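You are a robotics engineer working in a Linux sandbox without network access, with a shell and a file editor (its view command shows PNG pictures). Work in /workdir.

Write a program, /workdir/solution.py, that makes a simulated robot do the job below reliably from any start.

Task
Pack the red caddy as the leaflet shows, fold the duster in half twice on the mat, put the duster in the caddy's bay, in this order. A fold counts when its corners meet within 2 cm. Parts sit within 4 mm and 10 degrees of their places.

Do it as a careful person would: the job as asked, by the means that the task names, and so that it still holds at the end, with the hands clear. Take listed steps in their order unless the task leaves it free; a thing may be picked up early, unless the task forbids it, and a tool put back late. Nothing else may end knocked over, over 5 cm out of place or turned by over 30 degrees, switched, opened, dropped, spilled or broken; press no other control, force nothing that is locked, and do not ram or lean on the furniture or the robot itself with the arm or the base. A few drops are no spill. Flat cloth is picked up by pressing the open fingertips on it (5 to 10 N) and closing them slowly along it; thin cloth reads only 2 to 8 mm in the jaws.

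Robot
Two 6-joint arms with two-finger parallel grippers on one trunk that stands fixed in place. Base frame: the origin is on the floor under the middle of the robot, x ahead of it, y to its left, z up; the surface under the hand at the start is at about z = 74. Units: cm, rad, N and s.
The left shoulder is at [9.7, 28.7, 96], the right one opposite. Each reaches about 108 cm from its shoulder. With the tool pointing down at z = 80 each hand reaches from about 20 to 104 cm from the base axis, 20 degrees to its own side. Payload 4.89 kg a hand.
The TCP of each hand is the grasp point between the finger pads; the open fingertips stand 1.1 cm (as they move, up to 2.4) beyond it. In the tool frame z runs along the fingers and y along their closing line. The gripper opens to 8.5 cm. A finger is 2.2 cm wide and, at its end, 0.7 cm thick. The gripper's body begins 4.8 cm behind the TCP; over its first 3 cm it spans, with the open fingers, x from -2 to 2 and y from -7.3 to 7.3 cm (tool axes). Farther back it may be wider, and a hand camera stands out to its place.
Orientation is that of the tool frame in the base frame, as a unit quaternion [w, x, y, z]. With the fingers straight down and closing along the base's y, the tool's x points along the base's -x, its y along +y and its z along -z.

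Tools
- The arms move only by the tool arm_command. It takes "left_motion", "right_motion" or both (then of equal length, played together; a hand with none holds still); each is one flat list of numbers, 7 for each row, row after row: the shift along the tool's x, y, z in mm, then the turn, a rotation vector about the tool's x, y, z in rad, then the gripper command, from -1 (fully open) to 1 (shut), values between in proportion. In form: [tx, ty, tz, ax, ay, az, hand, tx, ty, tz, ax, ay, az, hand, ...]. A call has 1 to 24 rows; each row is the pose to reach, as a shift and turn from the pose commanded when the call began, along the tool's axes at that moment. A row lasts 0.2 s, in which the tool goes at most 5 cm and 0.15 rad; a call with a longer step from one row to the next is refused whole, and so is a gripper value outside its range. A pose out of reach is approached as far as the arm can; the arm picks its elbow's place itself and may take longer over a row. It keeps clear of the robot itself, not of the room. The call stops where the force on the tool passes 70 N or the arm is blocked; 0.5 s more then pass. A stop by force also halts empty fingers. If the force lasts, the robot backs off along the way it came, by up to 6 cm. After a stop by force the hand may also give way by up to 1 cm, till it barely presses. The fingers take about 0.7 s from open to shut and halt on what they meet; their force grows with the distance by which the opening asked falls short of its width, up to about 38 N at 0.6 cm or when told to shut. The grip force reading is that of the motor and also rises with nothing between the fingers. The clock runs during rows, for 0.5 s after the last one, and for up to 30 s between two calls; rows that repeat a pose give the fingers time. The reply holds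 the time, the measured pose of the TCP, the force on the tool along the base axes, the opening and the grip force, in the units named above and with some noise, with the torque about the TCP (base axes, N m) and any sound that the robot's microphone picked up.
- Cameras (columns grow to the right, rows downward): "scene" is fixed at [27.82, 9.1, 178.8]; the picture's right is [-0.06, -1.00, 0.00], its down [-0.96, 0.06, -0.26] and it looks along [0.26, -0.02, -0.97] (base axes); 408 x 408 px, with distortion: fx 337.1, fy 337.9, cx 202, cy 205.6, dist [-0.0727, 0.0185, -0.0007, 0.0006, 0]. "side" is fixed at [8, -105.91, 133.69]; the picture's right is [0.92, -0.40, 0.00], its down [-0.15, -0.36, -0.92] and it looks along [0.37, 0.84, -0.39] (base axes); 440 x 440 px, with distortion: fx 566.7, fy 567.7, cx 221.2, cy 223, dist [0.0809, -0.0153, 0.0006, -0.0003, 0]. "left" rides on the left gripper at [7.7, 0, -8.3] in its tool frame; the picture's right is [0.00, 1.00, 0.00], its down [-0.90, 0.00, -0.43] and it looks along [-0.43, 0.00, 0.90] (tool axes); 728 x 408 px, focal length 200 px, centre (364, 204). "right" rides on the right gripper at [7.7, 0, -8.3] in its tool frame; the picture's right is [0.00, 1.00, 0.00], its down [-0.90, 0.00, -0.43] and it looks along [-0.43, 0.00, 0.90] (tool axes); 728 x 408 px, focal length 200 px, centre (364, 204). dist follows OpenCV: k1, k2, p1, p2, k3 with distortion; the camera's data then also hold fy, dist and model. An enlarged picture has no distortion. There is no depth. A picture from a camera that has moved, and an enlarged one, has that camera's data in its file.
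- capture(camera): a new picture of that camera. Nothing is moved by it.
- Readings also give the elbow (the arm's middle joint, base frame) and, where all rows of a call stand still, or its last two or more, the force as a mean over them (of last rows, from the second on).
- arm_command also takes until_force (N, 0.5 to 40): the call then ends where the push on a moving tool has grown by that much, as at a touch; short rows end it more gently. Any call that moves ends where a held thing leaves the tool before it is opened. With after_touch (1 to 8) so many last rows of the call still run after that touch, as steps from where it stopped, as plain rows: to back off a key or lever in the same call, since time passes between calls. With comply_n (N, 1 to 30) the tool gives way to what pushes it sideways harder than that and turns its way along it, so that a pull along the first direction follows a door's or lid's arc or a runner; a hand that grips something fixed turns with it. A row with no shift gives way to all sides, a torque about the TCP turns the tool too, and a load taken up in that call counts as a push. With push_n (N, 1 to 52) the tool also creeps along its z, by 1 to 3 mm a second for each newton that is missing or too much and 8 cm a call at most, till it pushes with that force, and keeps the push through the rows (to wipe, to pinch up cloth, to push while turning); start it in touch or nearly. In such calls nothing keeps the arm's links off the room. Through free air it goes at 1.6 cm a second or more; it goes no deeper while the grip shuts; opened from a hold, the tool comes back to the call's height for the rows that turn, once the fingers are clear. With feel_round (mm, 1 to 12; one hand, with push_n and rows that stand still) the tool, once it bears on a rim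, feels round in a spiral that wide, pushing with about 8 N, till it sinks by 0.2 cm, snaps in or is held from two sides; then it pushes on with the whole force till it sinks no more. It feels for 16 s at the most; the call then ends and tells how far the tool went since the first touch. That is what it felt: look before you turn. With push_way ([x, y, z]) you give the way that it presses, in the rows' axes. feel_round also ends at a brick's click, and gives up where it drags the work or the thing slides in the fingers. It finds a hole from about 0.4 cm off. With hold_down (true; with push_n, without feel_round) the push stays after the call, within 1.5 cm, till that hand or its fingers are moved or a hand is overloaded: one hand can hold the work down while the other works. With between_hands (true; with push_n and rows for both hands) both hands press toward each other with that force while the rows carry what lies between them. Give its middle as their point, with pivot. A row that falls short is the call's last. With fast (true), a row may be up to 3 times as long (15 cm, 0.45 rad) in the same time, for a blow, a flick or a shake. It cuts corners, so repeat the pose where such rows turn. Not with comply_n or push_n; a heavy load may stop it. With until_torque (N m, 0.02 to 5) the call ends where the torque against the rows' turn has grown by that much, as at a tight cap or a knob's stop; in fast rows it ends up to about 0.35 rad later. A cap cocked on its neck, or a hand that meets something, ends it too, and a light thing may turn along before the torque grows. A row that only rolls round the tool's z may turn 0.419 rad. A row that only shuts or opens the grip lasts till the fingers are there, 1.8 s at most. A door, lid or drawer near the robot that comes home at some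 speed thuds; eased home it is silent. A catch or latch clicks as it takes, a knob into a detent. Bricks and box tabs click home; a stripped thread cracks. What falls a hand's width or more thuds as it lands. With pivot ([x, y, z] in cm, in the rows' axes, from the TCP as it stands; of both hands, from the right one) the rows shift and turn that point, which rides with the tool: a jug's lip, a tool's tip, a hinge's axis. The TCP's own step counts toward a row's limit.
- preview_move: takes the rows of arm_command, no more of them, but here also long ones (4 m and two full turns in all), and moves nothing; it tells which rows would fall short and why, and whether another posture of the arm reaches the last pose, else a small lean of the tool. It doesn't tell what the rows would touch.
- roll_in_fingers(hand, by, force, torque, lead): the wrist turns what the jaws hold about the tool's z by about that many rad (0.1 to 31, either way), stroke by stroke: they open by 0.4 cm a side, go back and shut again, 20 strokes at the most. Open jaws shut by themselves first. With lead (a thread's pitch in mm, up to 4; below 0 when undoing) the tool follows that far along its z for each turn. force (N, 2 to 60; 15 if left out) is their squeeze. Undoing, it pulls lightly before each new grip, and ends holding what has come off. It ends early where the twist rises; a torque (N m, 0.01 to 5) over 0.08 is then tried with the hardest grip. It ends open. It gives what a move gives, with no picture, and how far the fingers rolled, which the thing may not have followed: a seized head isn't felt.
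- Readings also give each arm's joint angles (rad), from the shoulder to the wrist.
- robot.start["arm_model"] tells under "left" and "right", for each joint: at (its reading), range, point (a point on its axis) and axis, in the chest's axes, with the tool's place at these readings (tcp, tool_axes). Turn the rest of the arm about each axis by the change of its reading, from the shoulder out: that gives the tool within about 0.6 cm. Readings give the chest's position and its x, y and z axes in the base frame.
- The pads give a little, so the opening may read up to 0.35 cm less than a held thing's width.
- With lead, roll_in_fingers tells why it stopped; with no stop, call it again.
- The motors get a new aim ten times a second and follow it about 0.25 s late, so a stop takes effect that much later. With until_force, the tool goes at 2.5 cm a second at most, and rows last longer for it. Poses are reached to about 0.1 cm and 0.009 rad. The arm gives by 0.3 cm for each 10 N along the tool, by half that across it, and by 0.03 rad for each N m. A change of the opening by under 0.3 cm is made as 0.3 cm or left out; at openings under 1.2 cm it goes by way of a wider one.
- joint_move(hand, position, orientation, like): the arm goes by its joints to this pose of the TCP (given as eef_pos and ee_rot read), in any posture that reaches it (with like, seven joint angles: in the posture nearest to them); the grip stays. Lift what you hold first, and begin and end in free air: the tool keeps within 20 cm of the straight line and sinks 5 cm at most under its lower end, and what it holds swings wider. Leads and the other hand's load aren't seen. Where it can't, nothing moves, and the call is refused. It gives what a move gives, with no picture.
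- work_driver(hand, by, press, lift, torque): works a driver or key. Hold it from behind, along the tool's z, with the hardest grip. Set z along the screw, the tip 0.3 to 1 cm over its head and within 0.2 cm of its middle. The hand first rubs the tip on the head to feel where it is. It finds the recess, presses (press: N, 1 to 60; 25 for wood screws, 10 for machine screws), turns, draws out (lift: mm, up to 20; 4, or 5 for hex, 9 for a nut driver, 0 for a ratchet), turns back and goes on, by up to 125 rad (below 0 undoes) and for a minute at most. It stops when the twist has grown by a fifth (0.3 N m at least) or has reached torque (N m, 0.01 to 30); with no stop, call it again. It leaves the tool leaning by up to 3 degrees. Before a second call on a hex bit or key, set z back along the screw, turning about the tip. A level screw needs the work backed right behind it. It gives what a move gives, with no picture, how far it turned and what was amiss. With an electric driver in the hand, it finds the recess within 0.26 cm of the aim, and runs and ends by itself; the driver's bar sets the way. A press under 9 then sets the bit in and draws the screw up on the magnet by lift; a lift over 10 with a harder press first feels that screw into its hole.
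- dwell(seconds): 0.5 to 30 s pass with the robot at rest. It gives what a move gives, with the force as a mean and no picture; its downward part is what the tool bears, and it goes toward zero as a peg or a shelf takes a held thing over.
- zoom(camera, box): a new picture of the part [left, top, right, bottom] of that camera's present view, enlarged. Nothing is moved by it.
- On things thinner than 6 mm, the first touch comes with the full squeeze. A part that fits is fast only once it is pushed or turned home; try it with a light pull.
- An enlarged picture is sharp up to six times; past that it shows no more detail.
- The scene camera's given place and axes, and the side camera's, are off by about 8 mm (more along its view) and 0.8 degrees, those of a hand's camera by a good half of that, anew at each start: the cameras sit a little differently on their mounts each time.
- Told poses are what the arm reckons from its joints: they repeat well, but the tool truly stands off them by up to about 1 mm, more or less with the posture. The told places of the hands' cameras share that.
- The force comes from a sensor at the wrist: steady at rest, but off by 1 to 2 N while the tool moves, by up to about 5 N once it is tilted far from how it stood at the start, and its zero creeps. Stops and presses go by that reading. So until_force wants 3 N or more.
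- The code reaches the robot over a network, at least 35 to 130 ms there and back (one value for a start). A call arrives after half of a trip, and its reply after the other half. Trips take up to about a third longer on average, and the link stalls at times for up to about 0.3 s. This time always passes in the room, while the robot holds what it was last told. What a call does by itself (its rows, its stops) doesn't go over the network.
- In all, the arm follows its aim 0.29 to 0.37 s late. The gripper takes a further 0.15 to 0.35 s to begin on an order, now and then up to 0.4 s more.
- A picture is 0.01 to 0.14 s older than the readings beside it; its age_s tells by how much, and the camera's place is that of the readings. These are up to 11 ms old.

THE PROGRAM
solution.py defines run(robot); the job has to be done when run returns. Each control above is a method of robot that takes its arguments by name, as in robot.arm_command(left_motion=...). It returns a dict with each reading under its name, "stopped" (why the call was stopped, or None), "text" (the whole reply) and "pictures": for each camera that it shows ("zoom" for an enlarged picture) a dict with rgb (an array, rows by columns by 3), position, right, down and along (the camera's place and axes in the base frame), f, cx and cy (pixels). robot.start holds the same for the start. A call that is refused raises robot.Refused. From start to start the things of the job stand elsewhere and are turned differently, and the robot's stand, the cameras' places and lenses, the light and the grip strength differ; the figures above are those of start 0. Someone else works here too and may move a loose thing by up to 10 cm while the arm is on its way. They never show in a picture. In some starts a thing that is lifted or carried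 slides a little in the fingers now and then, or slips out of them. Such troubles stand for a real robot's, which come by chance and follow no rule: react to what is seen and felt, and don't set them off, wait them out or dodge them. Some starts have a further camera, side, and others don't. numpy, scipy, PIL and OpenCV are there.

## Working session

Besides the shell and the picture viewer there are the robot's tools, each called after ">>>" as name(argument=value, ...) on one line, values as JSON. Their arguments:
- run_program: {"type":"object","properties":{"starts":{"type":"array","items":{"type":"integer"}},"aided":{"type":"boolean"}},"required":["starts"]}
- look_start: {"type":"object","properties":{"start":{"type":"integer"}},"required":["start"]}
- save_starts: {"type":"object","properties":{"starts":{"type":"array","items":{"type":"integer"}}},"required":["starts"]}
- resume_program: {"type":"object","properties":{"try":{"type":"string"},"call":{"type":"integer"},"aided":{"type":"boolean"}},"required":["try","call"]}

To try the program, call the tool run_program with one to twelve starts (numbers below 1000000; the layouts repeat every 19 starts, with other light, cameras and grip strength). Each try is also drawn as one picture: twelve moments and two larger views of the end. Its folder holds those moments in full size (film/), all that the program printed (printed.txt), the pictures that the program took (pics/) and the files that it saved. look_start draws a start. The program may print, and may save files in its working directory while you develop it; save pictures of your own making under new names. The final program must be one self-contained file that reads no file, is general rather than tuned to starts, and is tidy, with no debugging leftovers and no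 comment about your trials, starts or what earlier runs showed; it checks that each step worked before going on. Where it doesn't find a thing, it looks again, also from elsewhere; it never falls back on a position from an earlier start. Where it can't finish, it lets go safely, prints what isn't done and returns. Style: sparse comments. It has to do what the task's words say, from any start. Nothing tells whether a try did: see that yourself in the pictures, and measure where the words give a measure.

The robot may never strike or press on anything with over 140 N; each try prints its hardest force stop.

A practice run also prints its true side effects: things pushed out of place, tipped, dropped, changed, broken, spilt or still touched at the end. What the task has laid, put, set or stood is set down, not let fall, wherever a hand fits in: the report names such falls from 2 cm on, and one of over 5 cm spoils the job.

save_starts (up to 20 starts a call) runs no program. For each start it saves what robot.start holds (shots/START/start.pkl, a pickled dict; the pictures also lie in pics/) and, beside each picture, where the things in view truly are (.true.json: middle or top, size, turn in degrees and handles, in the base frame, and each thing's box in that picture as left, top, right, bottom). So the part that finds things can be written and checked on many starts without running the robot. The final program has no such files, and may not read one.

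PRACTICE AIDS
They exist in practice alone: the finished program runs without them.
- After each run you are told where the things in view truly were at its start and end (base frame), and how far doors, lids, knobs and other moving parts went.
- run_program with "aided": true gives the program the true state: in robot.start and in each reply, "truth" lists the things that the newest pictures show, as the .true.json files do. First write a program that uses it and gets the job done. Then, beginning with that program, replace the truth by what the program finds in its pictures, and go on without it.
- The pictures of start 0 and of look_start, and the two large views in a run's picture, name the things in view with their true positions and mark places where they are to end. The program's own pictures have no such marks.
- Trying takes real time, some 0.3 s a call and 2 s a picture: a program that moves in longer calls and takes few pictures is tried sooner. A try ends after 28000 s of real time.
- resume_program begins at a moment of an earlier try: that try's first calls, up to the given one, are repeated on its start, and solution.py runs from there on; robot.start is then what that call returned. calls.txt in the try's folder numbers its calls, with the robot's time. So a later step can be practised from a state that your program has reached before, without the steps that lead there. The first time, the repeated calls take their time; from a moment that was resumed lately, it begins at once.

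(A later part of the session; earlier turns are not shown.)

```bash
cd /workdir; cat src/fold.py
```

```text
RIM = 0.9


class Duster:
    """Spreads the duster, folds it twice and puts it away."""

    def __init__(self, job):
        self.job, self.rig, self.hands = job, job.rig, ClothHands(job)
        self.site, self.arms = self.hands.site, self.hands.arms
        self.rig.soft_work, self.held = True, None
        self.first_way = flat(0.75 * np.pi)
        self.second_way = leftward(self.first_way)

    def silhouette(self, view):
        blobs = cv2.findContours(yellow(view.rgb), cv2.RETR_EXTERNAL, cv2.CHAIN_APPROX_NONE)[0]
        outlines = [Outline(view.on_level(blob[:, 0], CLOTH_LEVEL + 0.2)[:, :2], view) for blob in blobs
                    if cv2.contourArea(blob) > 150 and in_picture(view, blob[:, 0], 1).all()]
        return max((outline for outline in outlines if 70 < outline.area < 950 and norm(outline.centre - self.site[:2]) < 62),
                   key=lambda outline: outline.area, default=None)

    def look(self, near=None):
        self.hands.park()
        scene = self.job.scene
        outline = self.silhouette(scene.close_up(block(self.site if near is None else near, (24, 24), TABLE, TABLE)))
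        for view in () if outline else self.job.sightings():
            rough = self.silhouette(view)
            if rough:
                self.hands.park()
                return self.silhouette(scene.close_up(block(rough.centre, (24, 24), TABLE, TABLE))) or rough
        if not outline:
            raise Failed('the duster was not found')
        return outline

    def look_closely(self, near=None):
        outline = self.look(near)
        around = outline.centre + 1.3 * (outline.points - outline.centre)
        return self.silhouette(self.job.scene.close_up(np.insert(around, 2, CLOTH_LEVEL, axis=1))) or outline

    def unevenness(self, outline):
        """How far the sides and how far the tips are from those of the duster lying flat, in cm."""
        q = outline.quadrangle(self.site[2])
        sides = np.linalg.norm(q - np.roll(q, 1, 0), axis=1)
        border = np.array([np.linspace(a, b, 10, endpoint=False) for a, b in zip(q, np.roll(q, 1, 0))])
        gaps = np.linalg.norm(border[:, :, None] - outline.points, axis=-1).min(-1)
        log(f'   sides {sides.round(1)} gaps {gaps[:, 0].round(1)} {gaps[:, 2:9].max():.1f} skew {norm(q[0] - q[2]) - norm(q[1] - q[3]):.1f}')  #DBG
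        skew = abs(norm(q[0] - q[2]) - norm(q[1] - q[3]))
        return max(0.7 * (DUSTER_SIDE - sides.min()), gaps[:, 2:9].max(), 0.45 * skew), gaps[:, 0].max()

    def iron(self, outline, unroll):
        """Draws the corners out square. A tip tucked under is rolled out by shifting the whole duster away from it."""
        middle, ahead, _ = outline.frame(self.site[2])
        q, outs = outline.quadrangle(self.site[2]), [flat(bearing(ahead) + np.pi / 4 + k * np.pi / 2) for k in range(4)]
        tips = [outline.leaves(corner - 5 * out, out) for corner, out in zip(q, outs)]
        gaps = [(corner - tip) @ out for corner, tip, out in zip(q, tips, outs)]
        missing = [max(0, DUSTER_SIDE / np.sqrt(2) - (tip - middle) @ out) for tip, out in zip(tips, outs)]

        def stroke(pair, plan):
            self.hands.iron({arm: (Spot(tips[k] - inset * outs[k], bearing(-outs[k])), tips[k] + (run - inset) * outs[k], press)
                             for arm, k in zip(self.arms, (pair, pair + 2)) for inset, run, press in [plan(k)]})

        worst = int(np.argmax(gaps))
        shift = 2 * gaps[worst] + 0.5
        if unroll and gaps[worst] > 0.7 and outside(local(self.job.mat, q - shift * outs[worst]), MAT_SIZE).max() < 3:
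            log('   unroll', worst, gaps[worst])  #DBG
            return stroke(worst % 2, lambda k: (gaps[k] + 0.65, -shift, 0.0) if k == worst else (2.5, shift + 0.4, 0.1))
        for pair in sorted((0, 1), key=lambda k: sum(missing[k::2])):
            if max(missing[pair::2]) >= min(0.6, max(missing)):
                stroke(pair, lambda k: (1.3, 1.3 + missing[k], 0.0))

    def best_edge(self, outline):
        """The two cleanest corners that lie an edge apart."""
        def flaw(k):
            was_held = self.held is not None and (outline.point(k) - outline.centre) @ unit(self.held - outline.centre) > 4
            return (abs(outline.corner(k)[0] - np.pi / 2) * 4 + 2 * was_held
                    + max(0, 14 - min(outline.straight(k, 1), outline.straight(k, -1))) / 5)

        flaws = {k: flaw(k) for k in outline.tips()}
        pairs = [(flaws[a] + flaws[b] + abs(norm(outline.point(a) - outline.point(b)) - DUSTER_SIDE) / 2, a, b)
                 for a, b in product(flaws, flaws) if a < b and norm(outline.point(a) - outline.point(b)) > 18]
        return [outline.spot(k) for k in min(pairs)[1:]] if pairs else None

    def next_step(self, outline):
        """Names the step that leads on from a heap by way of a kite and a triangle to a square."""
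        first, second = (outline.point(k) for k in outline.ends())
        apex = outline.point(outline.apex())
        if outside(local(self.job.mat, outline.centre), MAT_SIZE) > -4 or outside(local(self.job.caddy, outline.points), CADDY_SIZE).min() < -1.5:
            return 'fetch'
        if outline.area > 470 and self.best_edge(outline):
            return 'edge'
        if norm(first - second) < 32:
            return 'tip'
        wide = abs((apex - first) @ leftward(unit(second - first))) > 15
        return 'triangle' if wide and min(norm(apex - first), norm(apex - second)) > 21.5 else 'kite'

    def open_further(self, outline, step):
        """Does such a step; gives the place where the held part was laid."""
        hands, ends = self.hands, sorted(outline.ends(), key=lambda k: outline.corner(k)[0])
        if step == 'edge':
            return hands.lay_by_two(self.best_edge(outline), outline.centre)
        if step == 'triangle':
            return self.open_triangle(outline.spot(outline.apex(), 6), outline.point(ends[0]))
        if step == 'kite':
            return hands.lay_by_two([outline.spot(k) for k in ends], outline.centre)
        if step == 'tip':
            end = ends[0] if self.held is None else max(ends, key=lambda k: norm(outline.point(k) - self.held))
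            return hands.lay_by_one(outline.spot(end), AT_TIP, outline.centre)
        spots = [Spot(point, bearing(outline.centre - point)) for point in outline.points[::4]]
        spots = [spot for spot in spots if hands.is_free(spot.point + 2.5 * flat(spot.inward), 4.6)]
        if not spots:
            raise Failed('the duster lies where it cannot be taken')
        wanted = self.site[:2] if step == 'fetch' else outline.point(outline.apex())
        spot = min(spots, key=lambda spot: norm(spot.point - wanted))
        return hands.lay_by_one(spot, AT_HEAP if step == 'fetch' else (*ON_TOP, *AT_TIP), outline.centre)

    def open_triangle(self, apex, end):
        """Slides the upper of the two corners at the apex out beyond the lower one, and takes it with one end."""
        out = -flat(apex.inward)
        self.hands.slide({self.hands.arm_for(apex.point): (apex.point - 5 * out, 5.5 * out)})
        outline = self.look()
        corner = int((outline.points @ out).argmax())
        self.job.show(f'   slid {(outline.point(corner) - apex.point) @ out:.1f}')  #DBG
        end = min(outline.ends(), key=lambda k: norm(outline.point(k) - end))
        return self.hands.lay_by_two([outline.spot(corner), outline.spot(end)], outline.centre)

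    def spread_out(self, near=None):
        """Gives the outline once the duster lies flat on the mat."""
        steps, ironed = [], 0
        for _ in range(45):
            if self.rig.reply['clock'] > self.job.until: raise Failed('time')  #DBG
            outline = self.look(near)
            self.job.keep('round', outline.view, outline=outline.points)  #DBG
            self.job.show(f'round {len(steps)} area {outline.area:.0f}')  #DBG
            on_mat = outside(local(self.job.mat, outline.centre), MAT_SIZE) < -8
            bent, blunt = self.unevenness(outline) if outline.area > 640 and on_mat else (np.inf, np.inf)
            if max(bent, blunt) < 0.6 + 0.1 * ironed:
                return outline
            if ironed < 3 and bent < 3.0 - 0.6 * ironed:
                log('  iron', round(bent, 1), round(blunt, 1))  #DBG
                self.iron(outline, ironed == 1)
                ironed += 1
                continue
            if bent < 0.6 + 0.04 * len(steps) and blunt < 1.3 + 0.08 * len(steps):
                return outline
            step = self.next_step(outline)
            if steps[-(4 if step == 'edge' else 2):] == [step] * (4 if step == 'edge' else 2):
                step = 'flank'
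            log('  ' + step)  #DBG
            steps, ironed = steps + [step], 0
            self.held = self.open_further(outline, step)
            near = outline.centre if self.held is None else None
        raise Failed('the duster could not be spread out')

    def fold_once(self, outline):
        """Lifts the duster by the middles of two edges and lays it down doubled, the upper half a little short."""
        hands, (middle, ahead, across) = self.hands, outline.frame(self.site[2])
        middle = middle + 0.65 * RIM * ahead
        swing = wrap(bearing(self.first_way) - np.pi / 2 - bearing(across))
        aims = {arm: hands.aim(arm, outline.leaves(middle, arm.side * across) - arm.side * 1.4 * across,
                               bearing(across) + np.pi / 2, 5.6, arm.side * across, swing) for arm in self.arms}
        if not all(aims.values()):
            return False
        hands.touch(aims)
        hands.gather(self.arms, 0.25, 12, 2)
        return hands.lay_doubled(self.first_way, swing, self.site[:2] + 2 * self.first_way)

    def even_hems(self):
        """Slides the upper half until it leaves an even rim of the lower half bare; gives the strip's outline, or None."""
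        for attempt in range(6):
            strip = self.look_closely()
            q, (middle, way, onward) = strip.quadrangle(bearing(self.first_way)), strip.frame(bearing(self.first_way))
            self.job.keep('strip', strip.view, names=self.job.names, outline=strip.points)  #DBG
            if not (340 < strip.area < 470 and 25.5 < norm(q[0] + q[1] - q[2] - q[3]) / 2 < 30.5):
                self.job.show(f'  STRIP bad {strip.area:.0f}')  #DBG
                return None
            bare = top_layer_inset(strip.view, q[1], q[2], CLOTH_LEVEL + 0.3)
            if not bare.any():
                widths = [norm(strip.leaves(middle + x * onward, way) - strip.leaves(middle + x * onward, -way)) for x in (9.3, 0, -9.3)]
                bare = np.minimum(0, DUSTER_SIDE - 2 * np.array(widths))
            self.job.show(f'  STRIP {strip.area:.0f} bare {bare.round(1)}')  #DBG
            excess = bare - RIM
            if np.abs(excess[::2]).max() < 0.3 + 0.06 * attempt and abs(excess[1]) < 0.25 + 0.03 * attempt:
                return strip
            mean, slope, strokes = (excess.sum() + excess[1]) / 4, (excess[0] - excess[2]) / 18.6, {}
            for arm in self.arms:
                x = -arm.side * 10.0
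                pull = mean + slope * x
                from_crease = 10.5 if pull > -0.2 else 5.0
                point = strip.leaves(middle + x * onward, way) - (from_crease - max(0, pull) / 2) * way
                strokes[arm] = point, 1.1 * (-pull * way - slope * from_crease * onward)
            self.hands.slide(strokes)
        return None

    def hem_seen(self, hem, way):
        """The outermost edge near this point, as the right hand's camera sees it."""
        view = self.job.hand_camera.close_up(block(hem, (4, 4), CLOTH_LEVEL, CLOTH_LEVEL))
        self.job.keep('hem', view)  #DBG
        steps = np.arange(-3, 3, 0.05)
        points = hem + np.linspace(-3, 3, 9)[:, None, None] * leftward(way) + steps[:, None] * way
        seen = sample(yellow(view.rgb), view.project(np.insert(points, 2, CLOTH_LEVEL, axis=-1)))
        return hem + way * np.percentile(steps[seen.argmax(1)], 70)

    def fold_again(self, strip):
        """The same across the strip. Fingers gather only what they touch, so one hand leans onto the bare rim."""
        hands, (left, right) = self.hands, self.arms
        middle, way, onward = strip.frame(bearing(self.first_way))
        hem, crease = (strip.leaves(middle - 0.3 * onward, side * way) for side in (-1, 1))

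        def aim(arm, edge, inset, lean):
            return hands.aim(arm, edge - arm.side * way * inset, bearing(onward), 5.6, arm.side * way, lean=lean)

        aims = {left: aim(left, crease, 1.6, 0.35), right: aim(right, hem, 0.85, 0.4)}
        if not all(aims.values()):
            return False
        hands.hover(aims, 8)
        hands.hover(aims, 3)
        aims[right] = aim(right, self.hem_seen(hem, way), 0.85, 0.4) or aims[right]
        hands.touch(aims, 3)
        hands.gather(self.arms, 0.25, 12, 2, 2.8 * onward)
        self.job.keep('ends', self.job.hand_camera.whole())  #DBG
        last = ((1.6, 0.7), (2.0, 0.95))[int(self.rig.reply['clock'] * 10) % 2]  #DBG
        self.job.show(f'  gathered {[a.opening for a in self.arms]} last {last}')  #DBG
        return hands.lay_doubled(onward, 0, self.site[:2] + 5 * onward, last=last)

    def top_tip(self, packet, way):
        """The outermost corner on the packet's open sides, and how far inside it the top layer's tip lies."""
        q, level = packet.quadrangle(bearing(way)), self.hands.level(packet.centre) + 0.7
        hem, end = top_layer_inset(packet.view, q[1], q[2], level), top_layer_inset(packet.view, q[2], q[3], level)
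        _, way, onward = packet.frame(bearing(way))
        near = packet.points[np.linalg.norm(packet.points - q[2], axis=1) < 6]
        corner = q[2] if len(near) == 0 else (near @ way).min() * way + (near @ onward).min() * onward
        log('   insets', hem.round(1), end.round(1), 'size', np.ptp(packet.points @ way).round(1), np.ptp(packet.points @ onward).round(1))  #DBG
        return corner, max(0, 1.25 * hem[2] - 0.25 * hem[0]) * way + max(0, 1.25 * end[0] - 0.25 * end[2]) * onward

    def corner_gap(self, packet, way):
        """How far apart the four corners lie, judged by the top tip and by the packet's excess size."""
        self.job.keep('packet', packet.view, names=self.job.names, outline=packet.points, way=way)  #DBG
        if not 165 < packet.area < 240:
            return np.inf
        excess = np.sqrt(np.prod(cv2.minAreaRect(packet.points.astype(np.float32))[1])) - DUSTER_SIDE / 2
        gap = norm(self.top_tip(packet, way)[1])
        self.job.show(f'  PACKET {packet.area:.0f} gap {gap:.1f} excess {excess:.2f}')  #DBG
        return max(gap, 2.4 * excess)

    def even_corners(self):
        """Draws the top layer's tip out toward the others where it falls short."""
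        for attempt in range(3):
            packet = self.look_closely()
            if attempt == 2 or not 1.5 < self.corner_gap(packet, self.first_way) < 3.5:
                break
            corner, gap = self.top_tip(packet, self.first_way)
            if norm(gap) < 1.5:
                break
            inward = unit(self.first_way + self.second_way)
            self.hands.slide({self.rig.left: (corner + gap + 2 * inward, -unit(gap) * min(1.6, norm(gap) - 0.8))}, 0.03)
        return packet

    def put_in_bay(self, outline, high=4.2):
        """Draws the folded duster by its second crease over the rim, low enough for it to stay flat."""
        hands, arm, caddy = self.hands, self.rig.right, self.job.caddy
        middle, way, _ = outline.frame(bearing(self.second_way))
        bay, inward = place(caddy, BAY_PLACE), flat(caddy[2] - np.pi / 2)
        swing = wrap(bearing(inward) - bearing(way))
        aim = hands.aim(arm, outline.leaves(middle, way) - 2.3 * way, bearing(way), 6.0, swing=swing)
        if aim is None:
            return False
        aim['rot'] = turn(np.cross(UP, at(way, 0)) * 0.06) @ aim['rot']
        hands.touch({arm: aim})
        hands.gather([arm], count=7, shift=-2.6 * way)
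        log('   carry', arm.opening)  #DBG
        if not hands.holding([arm]):
            hands.release([arm])
            return False
        start, rot = hands.tip(arm)[:2], arm.rot
        knots = np.array([start, start + 6 * way, bay - 14 * inward, bay - 6 * inward])

        def leg(xy, height, share=1.0):
            return dict(**arm.leaning(at(xy, CLOTH_LEVEL + height), turn(UP * swing * share) @ rot), step=1.5)

        curve = [leg([(1 - t) ** 3, 3 * t * (1 - t) ** 2, 3 * t * t * (1 - t), t ** 3] @ knots, min(high, 1.5 + 5 * t), t)
                 for t in np.linspace(0, 1, 9)[1:]]
        landing = [leg(bay + along * inward, height) for along, height in ((0, high), (3, high - 1), (4.5, 1.5), (3, 0.6))]
        arm.follow(leg(start + way, 1.5, 0), *curve, *landing)
        hands.release([arm])
        return True

    def fold(self, near):
        """Gives the outline of the duster folded twice, or None."""
        outline = self.spread_out(near)
        self.job.name_corners(self, outline)  #DBG
        self.held = None
        strip = self.fold_once(outline) and self.even_hems()
        return self.even_corners() if strip and self.fold_again(strip) else None

    def seen_in_bay(self):
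        """The duster's outline if it lies within the bay."""
        job = self.job
        job.stand_aside(self.rig.right)
        job.follow_caddy()
        packet = self.silhouette(job.scene.close_up(place(job.caddy, block(BAY_PLACE, (12, 12), TABLE, TABLE + RIM_TOP))))
        log('  in bay', packet and outside(local(job.caddy, packet.points) - BAY_PLACE, BAY_SIZE).max())  #DBG
        return packet if packet and outside(local(job.caddy, packet.points) - BAY_PLACE, BAY_SIZE).max() < 1 else None

    def fold_and_stow(self):
        """Begins afresh with the spreading whenever a fold or the stowing has come out badly."""
        near = place(self.job.mat, (10, 30))
        for allowed in (1.65, 1.7, 1.75, 1.8, 1.9, 1.9, np.inf):
            packet, near = self.fold(near), None
            if not packet or self.corner_gap(packet, self.first_way) > allowed:
                continue
            self.job.follow_caddy()
            if not (self.put_in_bay(packet) or self.put_in_bay(self.look_closely())):
                continue
            packet, near = self.seen_in_bay(), place(self.job.caddy, BAY_PLACE)
            if self.job.frame: self.job.frame = (near, flat(self.job.caddy[2] + np.pi / 2), flat(self.job.caddy[2]), self.job.names)  #DBG
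            if packet and self.corner_gap(packet, -flat(self.job.caddy[2])) < min(2.0, allowed + 0.3):
                return
        raise Failed('the duster does not lie neatly folded in the bay')
```

```bash
cd /workdir; cat src/job.py src/outline.py src/dbg.py w/p.py w/build.sh; diff w/cloth_v3.py src/cloth.py | head -150
```

```text
class Job:
    def __init__(self, robot):
        self.rig = Rig(robot)
        self.scene, self.hand_camera = Camera(self.rig, 'scene'), Camera(self.rig, 'right', self.rig.right)
        self.caddy = self.mat = None
        self.packer = Packer(self)

    def stand_aside(self, arm):
        high = arm.within_reach(at(arm.pos, max(arm.pos[2], 104)), arm.rot)
        arm.follow(dict(pos=at(arm.pos + 0.3 * (high - arm.pos), max(arm.pos[2], 92))), dict(pos=high),
                   dict(pos=[36, arm.side * 60, 106], rot=tool_down(0)))

    def sightings(self):
        """Pictures of the table, the cheapest first."""
        if self.caddy is not None:
            self.packer.look_from_above(self.caddy, 28)
        yield self.hand_camera.whole()
        yield self.scene.whole()
        self.stand_aside(self.rig.right)
        yield self.scene.whole()
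        for spot in ((55, -30), (75, -30), (60, 0)):
            self.rig.right.move([*spot, 108], tool_down(0), hold=1)
            yield self.hand_camera.whole()

    def find_caddy(self):
        for view in self.sightings():
            caddy = spot_caddy(view)
            if caddy is None:
                continue
            self.packer.look_from_above(caddy, 28, caddy[2])
            caddy = spot_caddy(self.hand_camera.whole())
            if caddy is not None:
                return self.packer.caddy_is_at(caddy)
        raise Failed('the caddy was not found')

    def follow_caddy(self):
        if not self.packer.track_caddy(self.scene.close_up(self.packer.foam(3))):
            self.find_caddy()
            self.stand_aside(self.rig.right)

    def find_mat(self):
        for aside in (28, 0, -28):
            self.packer.look_from_above(place(self.caddy, (0, aside)), 32, width=0.0)
            self.mat = spot_mat(self.hand_camera.whole(), self.caddy)
            if self.mat is not None:
                return
        raise Failed('the mat was not found')

    def pack_caddy(self):
        self.find_caddy()
        home = self.caddy
        self.packer.slide_caddy(self.packer.nearest_workplace())
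        self.packer.calibrate()
        self.find_mat()
        log('mat', self.mat, 'home', home)  #DBG
        self.packer.pack_all()
        self.packer.slide_caddy(home)

    def true_scene_camera(self):
        """Makes the scene camera agree with the hand's camera on where the mat lies."""
        for _ in range(3):
            self.stand_aside(self.rig.right)
            fix = calibrate_on_mat(self.scene.close_up(place(self.mat, block((0, 0), (22, 24), TABLE, TABLE + 2))).picture, self.mat)
            log('PACKED', self.rig.reply['clock'], 'FIX', self.hand_camera.fix.round(3).tolist(), fix)  #DBG
            if fix is not None and norm(fix / FIX_SPREAD) < 7:
                self.scene.fix = fix
                return
            self.find_mat()
        raise Failed('the scene camera does not show the mat')

    def stow_duster(self):
        self.true_scene_camera()
        Duster(self).fold_and_stow()

    def withdraw(self):
        """Sets down whatever a hand still holds and takes both hands away."""
        if self.packer.grip:
            self.packer.set_down()
        for arm in (self.rig.left, self.rig.right):
            if arm.width == 0 and arm.opening > EMPTY:
                arm.move(at(arm.pos, TABLE + 6), step=1, until_force=4)
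                arm.move(width=3.0)
            self.stand_aside(arm)

    def truth(self):  #DBG
        return {t['name']: t for t in self.rig.reply.get('truth', [])}  #DBG

    def note(self, tag, part):  #DBG
        t = self.truth().get(part.name)  #DBG
        log(part.name[:8], tag, 't', self.rig.reply['clock'], 'w', self.rig.right.opening, f'lean {tilt(self.rig.right.rot):.2f}', part.pos.round(2), *([(t['centre'] - part.pos).round(2), t['yaw'], t['tilt']] if t else []))  #DBG


def run(robot):
    job = Job(robot)
    steps = [('packing the caddy', job.pack_caddy), ('folding the duster and putting it in the bay', job.stow_duster)]
    try:
        job.stand_aside(job.rig.left)
        while steps:
            steps[0][1]()
            del steps[0]
    except (Failed, robot.Refused) as trouble:
        print(f'Not done: {"; ".join(name for name, _ in steps)} ({trouble}).')
    job.withdraw()


DUSTER_SIDE, CLOTH_LEVEL = 27.8, TABLE + MAT_TOP


def yellow(rgb):
    hsv = cv2.cvtColor(cv2.GaussianBlur(rgb, (0, 0), 0.8), cv2.COLOR_RGB2HSV)
    return ((hsv[..., 0] > 16) & (hsv[..., 0] < 38) & (hsv[..., 1] > 70)).astype(np.uint8)


def flat(angle):
    return heading(angle)[:2]


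def leftward(way):
    return np.array([-way[1], way[0]])


class Spot:
    """A point on the duster's edge, with the bearing from it into the cloth."""

    def __init__(self, point, inward):
        self.point, self.inward = np.array(point, float), float(inward)


class Outline:
    """The duster's silhouette, counter-clockwise in even steps."""
    STEP = 0.25

    def __init__(self, points, view=None):
        self.view = view
        area = cv2.contourArea(points.astype(np.float32), oriented=True)
        points = gaussian_filter1d(points if area > 0 else points[::-1], 1.0, axis=0, mode='wrap')
        closed = np.vstack([points, points[:1]])
        run = np.r_[0, np.linalg.norm(np.diff(closed, axis=0), axis=1).cumsum()]
        steps = np.arange(0, run[-1], self.STEP)
        self.points = np.stack([np.interp(steps, run, closed[:, i]) for i in (0, 1)], 1)
        moments = cv2.moments(self.points.astype(np.float32))
        self.area, self.centre = abs(area), np.array([moments['m10'], moments['m01']]) / moments['m00']

    def point(self, k, onward=0.0):
        return self.points[(k + np.round(np.divide(onward, self.STEP)).astype(int)) % len(self.points)]

    def nearest(self, point):
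        return int(np.linalg.norm(self.points - point, axis=1).argmin())

    def corner(self, k, span=4.0):
        """Inner angle and inward bisector at point k."""
        ahead, behind = self.point(k, span) - self.point(k, 0.5), self.point(k, -span) - self.point(k, -0.5)
        first = np.arctan2(ahead[..., 1], ahead[..., 0])
        angle = (np.arctan2(behind[..., 1], behind[..., 0]) - first) % (2 * np.pi)
        return angle, first + angle / 2

    def spot(self, k, span=3.0):
        return Spot(self.point(k), self.corner(k, span)[1])

    def tips(self, bluntest=2.6):
        index = np.arange(len(self.points))
        bulge = np.linalg.norm(self.points - (self.point(index, 2.0) + self.point(index, -2.0)) / 2, axis=1)
        bulge[self.corner(index, 2.0)[0] > np.pi] = 0
        peaks = index[(bulge == maximum_filter1d(bulge, 21, mode='wrap')) & (bulge > 0)]
        return [k for k in peaks if self.corner(k)[0] < bluntest]

    def straight(self, k, way, tolerance=0.8):
        """How far the outline runs straight on from point k."""
        for length in np.arange(3, 45, 0.5):
            run = self.point(k, way * np.arange(1, length, 0.5)) - self.point(k, way * 1.0)
            if np.abs(run @ leftward(unit(run[-1]))).max() > tolerance:
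                break
        return length - 1

    def ends(self):
        """The two points that lie farthest apart."""
        first = self.nearest(self.points[np.linalg.norm(self.points - self.centre, axis=1).argmax()])
        second = int(np.linalg.norm(self.points - self.points[first], axis=1).argmax())
        return int(np.linalg.norm(self.points - self.points[second], axis=1).argmax()), second

    def apex(self):
        """The point farthest from the line between the ends."""
        first, second = (self.point(k) for k in self.ends())
        return int(np.abs((self.points - first) @ leftward(unit(second - first))).argmax())

    def quadrangle(self, yaw):
        """Corners of the quadrangle that fits the straight parts, seen along yaw: far left, near left, near right, far right."""
        centre, _, angle = cv2.minAreaRect(self.points.astype(np.float32))
        pose = np.array([*centre, yaw + wrap(np.radians(angle) - yaw, np.pi / 2)])
        points = local(pose, self.points)
        half, lines = np.abs(points).max(0), []
        for axis, sign in ((0, 1), (1, 1), (0, -1), (1, -1)):
            on = points[(sign * points[:, axis] > 0.3 * half[axis]) & (np.abs(points[:, 1 - axis]) < 0.7 * half[1 - axis])]
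            slope, offset = theilslopes(on[:, axis], on[:, 1 - axis], method='joint')[:2] if len(on) > 4 else (0, sign * half[axis])
            lines.append([*np.roll([1, -slope], axis), offset])
        pairs = np.stack([lines, np.roll(lines, -1, 0)], 1)
        return place(pose, np.linalg.solve(pairs[..., :2], pairs[..., 2:])[..., 0])

    def frame(self, yaw):
        """Middle of that quadrangle and its directions ahead and to the left."""
        q = self.quadrangle(yaw)
        return q.mean(0), unit(q[0] + q[3] - q[1] - q[2]), unit(q[0] + q[1] - q[2] - q[3])

    def leaves(self, origin, way):
        """Where a ray from inside leaves the silhouette."""
        offset = self.points - origin
        return self.points[(np.abs(offset @ leftward(way)) + 100 * (offset @ way < 0)).argmin()]


def top_layer_inset(view, start, end, level):
    """Along the side from start to end (cloth on its left): how far the top layer's edge lies inside the silhouette, near start, midway and near end."""
    along, pitch = unit(end - start), 0.06
    share, depth = np.linspace(0.08, 0.92, int(norm(end - start) / 0.15)), np.arange(-3, 8, pitch)
    points = start + share[:, None, None] * (end - start) + depth[:, None] * leftward(along)
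    pixels = view.project(np.insert(points, 2, level, axis=-1))
    cloth = sample(yellow(view.rgb), pixels) > 0
    light = gaussian_filter1d(sample(view.rgb[..., :2].astype(np.float32).mean(2), pixels), 2.0, axis=0)
    rise = gaussian_filter1d(light, 1.5, axis=1, order=1) - gaussian_filter1d(light, 6.0, axis=1, order=1)
    rim = depth[cloth.argmax(1)]
    inside = cloth & (depth > rim[:, None] + 0.3)
    strength = np.clip(rise / (1.5 * np.median(np.abs(rise[cloth & (depth > rim[:, None] + 1.5)]))), -3, 3) * inside
    lines = np.array(list(product(np.arange(-1, 6, 0.08), np.arange(-4, 4.1, 0.2), (0, 0.2, 0.4, 0.6))))
    shape = np.stack([np.ones_like(share), share - 0.5, (2 * share - 1) ** 2])
    columns = np.clip(np.round((lines @ shape - depth[0]) / pitch).astype(int), 0, len(depth) - 1)
    scores = strength[np.arange(len(share)), columns].mean(1)
    clear = scores > max(1.35, 0.7 * scores.max())
    if not clear.any():
        return np.zeros(3)
    innermost = clear & (lines[:, 0] > lines[clear, 0].max() - 0.3)
    inset = lines[np.where(innermost, scores, 0).argmax()] @ shape - rim
    return np.array([np.median(part) for part in np.array_split(inset, 5)[::2]])


import pickle
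def _truth(s): return {t['name']: t for t in s.rig.reply.get('truth', [])}
def _corners(s):
    d=_truth(s).get('duster'); return np.array(d['own_corners'],float) if d else None
def _spread(s):
    c=_corners(s)
    if c is None: return None
    return np.sort(np.linalg.norm(c[:,None]-c,axis=2)[np.triu_indices(4,1)]).round(1).tolist()
def _show(s,tag):
    d=_truth(s).get('duster') or {}
    c=_corners(s); f=getattr(s,'frame',None)
    if c is None or f is None: return log(tag,'t',s.rig.reply['clock'],d.get('own_corners'),d.get('lies_open'),_spread(s))
    o,a,b,names=f
    log(tag,f"t{s.rig.reply['clock']:.0f}",' '.join(f"{names[i]}({(c[i,:2]-o)@a:.1f},{(c[i,:2]-o)@b:.1f},{c[i,2]-74.5:.1f})" for i in sorted(range(4),key=lambda i:names[i])),_spread(s)[-1] if _spread(s)[-1]<12 else _spread(s)[:2])
def _rel(s,a):
    c=_corners(s)
    if c is None: return ''
    d=c-(a.read('eef_pos')+a.rot[:,2]*2.4)
    return [(i,(a.rot.T@d[i]).round(1).tolist()) for i in range(4) if norm(d[i])<5]
REC=[]
def _keep(s,tag,view,**more):
    pic={k:v for k,v in view.picture.items() if k!='rgb'}
    pic['png']=cv2.imencode('.png',view.rgb)[1]
    REC.append(dict(tag=tag,pic=pic,origin=view.origin,axes=view.axes,c=_corners(s),t=s.rig.reply['clock'],mat=s.mat,caddy=s.caddy,**more))
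    pickle.dump(REC,open('rec.pkl','wb'))
Job.corners,Job.spread,Job.show,Job.rel,Job.keep=_corners,_spread,_show,_rel,_keep
def from_truth(robot):
    job=Job(robot); job.scene.whole(); T=_truth(job)
    job.mat=np.r_[T['mat']['top'][:2],np.radians(T['mat']['yaw']+90)]
    c=T['breakdown caddy']; job.caddy=np.r_[c['centre'][:2],np.radians(c['yaw']+90)]
    for a in (job.rig.left,job.rig.right): a.width=a.opening
    return job

def name_corners(job,way):
    """T/B by height within each pair; a = leading end in fold 2."""
    c=job.corners(); on=np.array([-way[1],way[0]]); order=np.argsort(c[:,:2]@on); names={}
    for end,pair in (('b',order[:2]),('a',order[2:])):
        lo,hi=sorted(pair,key=lambda i:c[i,2]); names[lo]='B'+end; names[hi]='T'+end
    return names
def strip_setup(robot,flipb=False):
    job=from_truth(robot); d=Duster(job); job.side=Camera(job.rig,'side'); job.lcam=Camera(job.rig,'left',job.rig.left)
    d.park()
    v=job.scene.close_up(place(job.mat,block((0,0),(22,22),74,76))); job.scene.fix=calibrate_on_mat([v.picture],job.mat)
    way=heading(job.mat[2]+0.75*np.pi)[:2]; on=np.array([-way[1],way[0]])
    names=name_corners(job,way)
    if flipb: names={i:{'Tb':'Bb','Bb':'Tb'}.get(n,n) for i,n in names.items()}
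    job.ix={n:i for i,n in names.items()}
    job.frame=(job.mat[:2],-on,-way,names); job.show('start')
    return job,d,d.outline(View(v.picture,job.scene.fix)),way,on
def stack_setup(robot,names={0:'Bb',1:'Tb',2:'Ta',3:'Ba'}):
    job=from_truth(robot); d=Duster(job); job.side=Camera(job.rig,'side')
    v=job.scene.close_up(place(job.mat,block((0,0),(22,22),74,76))); job.scene.fix=calibrate_on_mat([v.picture],job.mat)
    way=heading(job.mat[2]+0.75*np.pi)[:2]; on=np.array([-way[1],way[0]])
    job.ix={n:i for i,n in names.items()}
    job.frame=(job.mat[:2],-on,-way,names); job.show('start')
    return job,d,d.outline(View(v.picture,job.scene.fix)),way,on
def _name_corners(job,d,o):
    c=job.corners(); job.names=job.frame=None
    if c is None: return log('FLAT')
    l=local(np.r_[o.centre,d.site[2]],c); s=[norm(c[i,:2]-c[(i+1)%4,:2]) for i in range(4)]
    names={i:('T' if l[i,0]>0 else 'B')+('b' if l[i,1]>0 else 'a') for i in range(4)}
    if len(set(names.values()))<4: names=dict(enumerate(('Ta','Tb','Ba','Bb')))
    log('FLAT',list(names.values()),np.round(s,1),'diag %.1f %.1f'%(norm(c[0,:2]-c[2,:2]),norm(c[1,:2]-c[3,:2])),'z',(c[:,2]-74.6).round(1),'t',job.rig.reply['clock'])
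    job.names=names; job.frame=(d.site[:2],-d.second_way,-d.first_way,names)
Job.name_corners=_name_corners; Job.names=None
Job.frame=None; Job.until=1e9
Job.until=950
cd /workdir; cat src/motion.py src/view.py src/edges.py src/things.py src/mat.py src/pack.py src/outline.py src/cloth.py src/fold.py src/job.py "$@" > solution.py; python -c "import solution"
3,6c3,6
< # Ways to pinch a tip: turn of the closing line from the tip's bisector, opening, and how far inside.
< ALONG, ACROSS, WIDE, BROAD = (0.0, 3.2, 1.1), (np.pi / 2, 3.4, 1.1), (0.0, 5.5, 2.2), (np.pi / 2, 5.5, 2.8)
< ON_TOP = (0.0, 6.0, 4.2), (np.pi / 2, 6.0, 4.2)
< AT_TIP, AT_HEAP = (ALONG, ACROSS, WIDE, BROAD), (WIDE, BROAD, *ON_TOP)
---
> # Ways to pinch: turn of the closing line from the tip's bisector, opening, and how far inside. A tip shut in the jaws stays crimped.
> ACROSS, BROAD, WIDE = (np.pi / 2, 4.2, 1.8), (np.pi / 2, 5.5, 2.8), (0.0, 5.5, 2.2)
> ON_TOP = (np.pi / 2, 6.0, 4.2), (0.0, 6.0, 5.2)
> AT_TIP, AT_HEAP = (ACROSS, BROAD, *ON_TOP), (BROAD, *ON_TOP, WIDE)
46,48c46,61
<     def aim(self, arm, point, closing, width, away=None, swing=0.0, lean=0.0):
<         """Pose that sets both open fingertips round the point; camera and wrist go toward `away` if the wrist allows."""
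<         def cost(rot):
---
>     def room(self, poses, obstacles=None):
>         """How far the hand stays from the packed parts and the leaflet."""
>         points = np.vstack([pos + hand_points(round(width)) @ rot.T for pos, rot, width in poses])
>         return room_left(points, obstacles or self.job.packer.obstacles(None, caddy=False))
> 
>     def carrying(self, arm, tip, rot):
>         """The pose that holds the fingertips at `tip`, leaned for reach and away from the tall parts in the caddy."""
>         for lean in np.arange(0, 0.41, 0.1):
>             pose = arm.leaning(tip, turn(-heading(self.site[2]) * lean) @ rot)
>             if self.room([(pose['pos'], pose['rot'], 3)], self.job.packer.parts_around()) > 2.5:
>                 break
>         return pose
> 
>     def aim(self, arm, point, closing, width, away=None, swing=0.0, lean=0.0, strokes=()):
>         """Pose that sets both fingertips round the point, with reach and room for the strokes; the camera goes toward `away` if it can."""
>         def strain(rot):
50,51c63,66
<             toward = 0 if away is None else rot[:2, 0] @ unit(away)
<             return 10 * max(0, abs(roll) - 2.7, abs(roll - swing) - 2.6) + 0.2 * abs(roll) - toward
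---
>             return max(0, abs(roll) - 2.7, abs(roll - swing) - 2.6)
> 
>         def cost(rot):
>             return 10 * strain(rot) + 0.2 * abs(arm.roll(at(point, 77), rot)) - (0 if away is None else rot[:2, 0] @ unit(away))
53,55c68,70
<         upright = min((tool_down(closing + side * np.pi / 2) for side in (1, -1)), key=cost)
<         axis = upright[:, 1] * (np.sign(np.cross(UP, at(away, 0)) @ upright[:, 1]) if lean else 1)
<         for more in sorted(np.arange(-0.6, 0.61, 0.05), key=abs):
---
>         first, second = sorted((tool_down(closing + side * np.pi / 2) for side in (1, -1)), key=cost)
>         for upright, more in product((first,) if strain(second) else (first, second), sorted(np.arange(-0.6, 0.61, 0.05), key=abs)):
>             axis = upright[:, 1] * (np.sign(np.cross(UP, at(away, 0)) @ upright[:, 1]) if lean else 1)
58c73,75
<             if min(arm.slack(pos + height * UP, rot) for height in (0, 3)) > 0.7:
---
>             places = [pos + at(shift, 0) for shift in ((0, 0), *strokes)]
>             if (min(arm.slack(p + height * UP, rot) for p in places for height in (0, 3)) > 0.7
>                     and self.room([(p, rot, width) for p in places]) > 0.9):
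63,64c80,88
<         self.rig.together({arm: [dict(pos=at(arm.pos, max(arm.pos[2], aim['pos'][2] + 3))),
<                                  {**aim, 'pos': arm.within_reach(aim['pos'] + high * UP, aim['rot'], 0.7)}] for arm, aim in aims.items()})
---
>         def legs(arm, aim, least):
>             goal = arm.within_reach(aim['pos'] + high * UP, aim['rot'], 0.7)
>             return [dict(pos=arm.within_reach(at(arm.pos, max(arm.pos[2], aim['pos'][2] + 3, least)), arm.rot, 0.3)),
>                     {**aim, 'pos': arm.within_reach(at(goal, max(goal[2], least)), aim['rot'], 0.7)}, dict(pos=goal)]
> 
>         if min(self.room(arm.path(*legs(arm, aim, 0)), self.job.packer.parts_around()) for arm, aim in aims.items()) > 1.5:
>             self.rig.together({arm: legs(arm, aim, 0)[:2] for arm, aim in aims.items()})
>         else:
>             self.rig.together({arm: legs(arm, aim, TABLE + 17) for arm, aim in aims.items()})
141c165
<             return {arm: dict(**arm.leaning(at(xy, CLOTH_LEVEL + height) + arm.side * side, turn(UP * swing * share) @ upright[arm]), **pace)
---
>             return {arm: dict(**self.carrying(arm, at(xy, CLOTH_LEVEL + height) + arm.side * side, turn(UP * swing * share) @ upright[arm]), **pace)
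157c181
<         diagonal = gap > 29
---
>         diagonal = gap > 28.3
166c190
<         landing = ((-12, 17, 3), (4, 5, 3), (9, 2.5, 2), (8.5, 0.7, 1)) if diagonal else ((-17, top - 2.5, 2.5), (-7, top - 7, 2.5), (8, 8, 3), (14.5, 2.5, 2), (14.5, 0.7, 1))
---
>         landing = ((-12, 17, 3), (4, 5, 3), (9, 2.5, 2), (8.5, 0.7, 1)) if diagonal else ((-17, top - 2.5, 2.5), (-7, top - 7, 2.5), (8, 8, 3), (14.3, 2.8, 2), (13.2, 0.7, 0.8))
184c208
<             dict(**arm.leaning(at(xy, CLOTH_LEVEL + height), turn(-UP * swing) @ rot), step=step, count=count) for xy, height, step, count in
---
>             dict(**self.carrying(arm, at(xy, CLOTH_LEVEL + height), turn(-UP * swing) @ rot), step=step, count=count) for xy, height, step, count in
189c213
<     def lay_doubled(self, way, swing=0.0, centre=None, drop=11.3):
---
>     def lay_doubled(self, way, swing, centre, drop=11.3, last=(1.6, 0.7)):
207c231
<         end = (self.site[:2] if centre is None else centre) + (drop / 2 - 1) * way
---
>         end = centre + (drop / 2 - 1) * way
212c236
<              ((22, drop + 1, 0), (12, drop - 2, 0.25), (6, drop / 2 + 0.4, 0.45), (0, 1.6, 0.7))))
---
>              ((22, drop + 1, 0), (12, drop - 2, 0.25), (6, drop / 2 + 0.4, 0.64 * last[1]), (0, *last))))
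222,223c246
<             farther = max((spot.point, goal), key=lambda point: norm(point - arm.shoulder[:2]))
<             aim = self.aim(arm, farther, spot.inward, 0.0, outs[arm])
---
>             aim = self.aim(arm, spot.point, spot.inward, 0.0, outs[arm], strokes=[goal - spot.point, 1.5 * outs[arm]])
225c248
<                 aims[arm] = {**aim, 'pos': aim['pos'] + at(spot.point - farther, 0)}
---
>                 aims[arm] = aim
237c260
<     def slide(self, strokes, width=0.0, press=0.12):
---
>     def slide(self, strokes, press=0.08):
241,242c264,265
<             farther = max((point, point + shift), key=lambda p: norm(p - arm.shoulder[:2]))
<             options = (self.aim(arm, farther, bearing(arm.rot[:, 1]) + angle, width, arm.rot[:2, 0]) for angle in (0, 0.6, -0.6, 1.2, -1.2))
---
>             options = (self.aim(arm, point, bearing(arm.rot[:, 1]) + angle, 0.0, arm.rot[:2, 0], strokes=[shift])
>                        for angle in (0, 0.6, -0.6, 1.2, -1.2))
245c268
<                 aims[arm] = {**aim, 'pos': aim['pos'] + at(point - farther, 0)}
---
>                 aims[arm] = aim
247c270
<             self.touch(aims, 4)
---
>             self.touch(aims, 6)
```

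```bash
cd /workdir; ls runs | tail -40; cat w/rs.py; cat w/kinks.py; cat w/ds.py; cat src/e36.py
```

```text
096_start7
097_start7
098_start7
099_start7
100_start7
101_start7
102_start7
103_start7
104_start7
105_start7
106_start7
107_start7
108_start7
109_start7
110_start38
110_start39
110_start40
110_start41
110_start42
110_start43
110_start44
110_start46
110_start47
110_start48
110_start51
110_start52
111_start48
112_start48
113_start57
113_start59
113_start61
113_start63
113_start64
113_start66
113_start68
113_start69
113_start70
113_start72
113_start73
113_start75
import sys
exec(open('w/ds.py').read())
def tile(r,n=250,half=19):
    v=r['view']; o=Outline(r['outline']); m=o.centre; k=2*half/n; f=flat(r['mat'][2])
    X,Y=np.meshgrid(np.arange(n)*k-half,np.arange(n)*k-half)
    P=m-X[...,None]*leftward(f)-Y[...,None]*f; im=sample(v.rgb,v.project(np.insert(P,2,74.8,axis=-1)))
    g=im[...,:2].astype(np.float32).mean(2); y=yellow(im)>0; ref=np.median(g[y]); e=np.clip((g/ref-1)*2.2+1,0.25,1.4)
    im=np.where(y[...,None],np.clip(e[...,None]*[200,170,40],0,255),im).astype(np.uint8).copy()
    if r['c'] is not None:
        for c in r['c']:
            d=c[:2]-m; cv2.circle(im,(int((-d@leftward(f)+half)/k),int((-d@f+half)/k)),3,(255,0,0),-1)
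    cv2.putText(im,f"{r['id'][9:]} {o.area:.0f}",(2,12),0,0.45,(255,255,255),1); return im
ims=[]
for a in sys.argv[1:]:
    n,i,j=a.split(':'); ims+=[tile(r) for r in load(n,['round'])[int(i):int(j)]]
sheet(ims,6)
import glob,re,sys,numpy as np
for d in sorted(glob.glob('runs/'+sys.argv[1]+'_*')):
    H={i:[] for i in range(4)}; c=None
    for l in open(d+'/log.txt'):
        m=re.match(r'round \d+ area (\d+) t ([\d.]+) (\[\[.*\]\])',l)
        if m: c=np.array(eval(m[3])); area=int(m[1])
        m=re.match(r'   pinch \w+ ([\d.]+) ([\d.]+) ([\d.]+) w ([\d.]+) (.*)',l)
        if m:
            k={('0.0','3.2'):'al',('1.6','3.4'):'ac',('0.0','5.5'):'wi',('1.6','5.5'):'br'}.get((m[1],m[2]),'top')
            for i,r in eval(m[5]):
                if np.linalg.norm(r)<3.5: H[i].append(f"{k}{float(m[4])*10:.0f}[{r[0]:.1f},{r[1]:.1f},{r[2]:.1f}]" if float(m[4])>0.125 else k+'x')
        m=re.match(r'   sides .* gaps \[(.*?)\]',l)
        if m and area>735:
            g=[float(x) for x in m[1].split()]; yaw=np.pi/4 if d[-2:] in ('42','47') else 0
            a=(np.arctan2(*(c[:,:2]-c[:,:2].mean(0)).T[::-1])-yaw)%(2*np.pi)
            for i in range(4):
                s=f'{g[int(a[i]//(np.pi/2))]:.1f}'
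                if H[i] and H[i][-1][0]=='<': H[i][-1]='<'+H[i][-1][1:4]+'>'+s
                else: H[i].append('<'+s)
        if l.startswith('FLAT'): break
    print(d[-2:])
    for i in range(4): print('  ',' '.join(H[i])[:230])
import pickle,glob,cv2,numpy as np
exec(open('/workdir/w/lib.py').read())
exec(open('/workdir/src/outline.py').read())
def load(pattern,tags):
    out=[]
    for f in sorted(glob.glob(f'/workdir/runs/{pattern}/rec.pkl')):
        for i,r in enumerate(pickle.load(open(f,'rb'))):
            if r['tag'] in tags:
                p=dict(r['pic']); p['rgb']=cv2.imdecode(p.pop('png'),1)
                v=View(p); v.origin=r['origin']; v.axes=r['axes']; r['view']=v; r['id']=f.split('/')[-2]+f':{i}'; out.append(r)
    return out
def sheet(ims,n,out='/workdir/w/a.png'):
    rows=[np.hstack(ims[i:i+n]) for i in range(0,len(ims),n)]; W=max(r.shape[1] for r in rows)
    cv2.imwrite(out,np.vstack([np.pad(r,((0,0),(0,W-r.shape[1]),(0,0))) for r in rows])[...,::-1])

def run(robot):
    job=from_truth(robot); job.hand_camera.fix=np.array(FIX); d=Duster(job); d.hands.park()
    job.scene.fix=calibrate_on_mat(job.scene.close_up(place(job.mat,block((0,0),(22,24),74,76))).picture,job.mat)
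    if NAMES:
        job.names=dict(enumerate(NAMES)); job.frame=(d.site[:2],-d.second_way,-d.first_way,job.names)
        strip=d.even_hems(); strip and d.fold_again(strip) and d.even_corners()
    else: d.fold(None)
```

```bash
cd /workdir; for s in 57 61 63 68; do echo == $s; grep -v "^round\|pinch" runs/113_start$s/log.txt | sed -n '/PACKED/,$p' | cut -c1-60 | tr '\n' '|' | cut -c1-900; echo; done; python3 w/rs.py 113_start57:2:8 113_start61:2:8 113_start63:2:8 113_start68:2:8; grep -h "^mat" runs/11[03]_*/log.txt | cut -c1-50; nproc
```

```text
== 57
PACKED 239.5 FIX [-0.013, -0.01, 0.001, 0.154, -0.217, -0.47|  fetch|  tip|  tip|  kite|   taut 32.7 way -1 [0.25, 0.37]|  kite|   taut 32.7 way -1 [0.19, 0.84]|  triangle|   slid 3.0 t 437.0 [[66.0, 5.9, 74.6], [45.8, -8.1, 75.1], |   taut 22.1 way 1 [0.28, 0.43]|  edge|   taut 22.8 way -1 [0.25, 0.31]|   sides [25.3 27.5 27.7 22.5] gaps [0.6 0.8 0.5 1. ] 0.5 sk|  edge|   taut 22.3 way 1 [0.25, 0.25]|  edge|   taut 25.2 way -1 [0.19, 0.15]|   sides [26.2 24.5 27.6 24. ] gaps [0.1 0.3 0.4 1.1] 0.3 sk|  iron 2.7 1.1|   sides [26.3 24.8 27.6 23.8] gaps [0.1 0.4 0.5 1.3] 0.4 sk|  edge|   taut 22.5 way 1 [0.25, 0.28]|  flank|  kite|   taut 32.7 way -1 [0.28, 0.84]|  triangle|   slid 3.9 t 781.4 [[67.0, 6.2, 74.9], [47.8, -9.0, 74.8], |   taut 24.9 way 1 [0.15, 0.25]|  edge|   taut 32.4 way -1 [0.25, 0.47]|  triangle|   slid 3.1 t 885.9 [[66.3, 5.9, 74.8], [47.2, -8.7, 74.6], |   taut 21.9 wa

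== 61
PACKED 291.6 FIX [-0.006, 0.002, 0.007, -0.04, 0.193, 1.072]| -5.57187650e-01 -4.31551030e-01]|  fetch|  tip|  tip|  triangle|   slid 4.5 t 403.0 [[55.9, -7.2, 76.8], [78.9, -14.4, 74.6]|   taut 23.4 way 1 [0.27, 0.23]|   sides [27.4 22.4 28.  25.6] gaps [1.4 0.5 0.6 0.4] 0.3 sk|  edge|   STOP stopped in row 2 (left hand): the held thing left th|   taut 23.4 way -1 [0.27, 0.16]|   sides [28.1 24.4 26.5 27. ] gaps [2.8 1.2 0.9 0.7] 0.3 sk|  iron 2.4 2.8|   sides [28.  24.1 26.6 27.6] gaps [1.1 0.6 0.6 0.6] 0.3 sk|  edge|   taut 24.3 way 1 [0.27, 0.23]|   sides [27.6 21.9 27.8 25.3] gaps [0.6 0.7 0.4 0.6] 0.5 sk|  edge|   STOP stopped in row 2 (left hand): the held thing left th|   taut 22.7 way -1 [0.35, 0.16]|  edge|   taut 23.1 way 1 [0.35, 0.23]|  flank|  kite|   taut 32.7 way 1 [0.31, 0.2]|  triangle|   slid 4.7 t 798.0 [[60.1, 1.2, 75.7], [61.8, -23.2, 74.6],|   STOP stopped in row 2

== 63
PACKED 236.1 FIX [0.004, -0.002, 0.011, 0.605, -0.214, 0.213|  5.77379965e-01  3.64591471e-01]|  fetch|  tip|  kite|   taut 32.7 way -1 [0.36, 0.28]|  triangle|   slid 4.7 t 362.1 [[60.2, -23.9, 74.7], [80.9, -7.5, 75.9]|   taut 22.5 way 1 [0.15, 0.24]|  edge|   STOP stopped in row 2 (right hand): the held thing left t|   taut 22.0 way -1 [0.28, 0.2]|  edge|   taut 32.7 way -1 [0.28, 0.24]|  triangle|   slid 3.4 t 530.5 [[81.6, -9.0, 75.1], [61.6, 9.6, 75.3], |   taut 23.6 way 1 [0.2, 0.28]|  edge|   STOP stopped in row 2 (right hand): the held thing left t|   taut 20.9 way -1 [0.32, 0.24]|  edge|   taut 22.5 way 1 [0.24, 0.24]|  edge|   taut 32.7 way -1 [0.36, 0.28]|  triangle|   slid 4.5 t 742.5 [[60.7, 4.2, 74.7], [71.0, -2.9, 74.6], |   taut 22.8 way 1 [0.28, 0.24]|  edge|   taut 19.7 way -1 [0.24, 0.24]|  edge|   taut 22.6 way 1 [0.41, 0.15]|   sides [24.9 25.3 27.8 26.5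] gaps [1.3 

== 68
PACKED 230.1 FIX [-0.003, -0.001, 0.003, 0.199, 0.735, 0.865|  fetch|  tip|  kite|   taut 32.7 way -1 [0.61, 0.32]|  triangle|   slid 1.6 t 349.6 [[47.0, -12.5, 77.8], [55.4, 11.1, 74.7]|   taut 24.2 way 1 [0.21, 0.27]|  edge|   taut 22.1 way -1 [0.21, 0.23]|  edge|   taut 22.7 way 1 [0.23, 0.27]|  edge|   taut 24.1 way -1 [0.23, 0.27]|  edge|   taut 24.1 way 1 [0.27, 0.21]|  flank|  tip|  tip|  flank|  tip|  tip|  flank|  tip|  tip|  flank|  tip|  tip|  flank|

mat [ 5.55813590e+01  7.65453361e+00 -1.47245822e-
mat [ 5.40578754e+01 -7.77261344e+00  8.60320914e-
mat [ 5.05400095e+01 -2.43824271e+00  1.46138957e-
mat [ 7.04962075e+01 -2.48429833e+00  1.64664370e-
mat [ 72.9567471  -15.43799984   0.78671524] home 
mat [6.05140395e+01 2.62741749e+00 1.49269361e-03]
mat [ 7.05547591e+01 -7.53563641e+00  1.36516680e-
mat [ 6.04185298e+01 -2.33507935e+00  9.83812001e-
mat [79.9528961  -8.53062568  0.78418067] home [10
mat [6.54732750e+01 2.42187337e+00 2.38358030e-03]
mat [ 7.54319066e+01 -7.56500351e+00 -3.00861955e-
mat [ 6.44189000e+01  6.94844052e+00 -4.13050491e-
mat [5.54261235e+01 7.50787238e+00 2.30548160e-03]
mat [ 5.03954216e+01 -2.37134123e+00  2.51523642e-
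mat [ 73.13726478 -15.56344982   0.78546534] home 
mat [ 7.05128989e+01 -7.31750449e+00  1.69079756e-
mat [ 6.06631134e+01  2.50908955e+00 -2.59013936e-
mat [80.03441667 -8.31691234  0.78863523] home [10
mat [5.94173140e+01 7.19032090e+00 3.27242674e-03]
mat [6.06569257e+01 2.65098977e+00 1.65501466e-03]
mat [ 7.54988650e+01 -7.34886321e+00  1.65727934e-
mat [ 7.39207607e+01 -3.23090698e+00 -1.72357910e-
mat [6.04001223e+01 2.60463645e+00 1.78280401e-05]
mat [7.04749736e+01 2.45221378e+00 1.50592617e-03]
2
```

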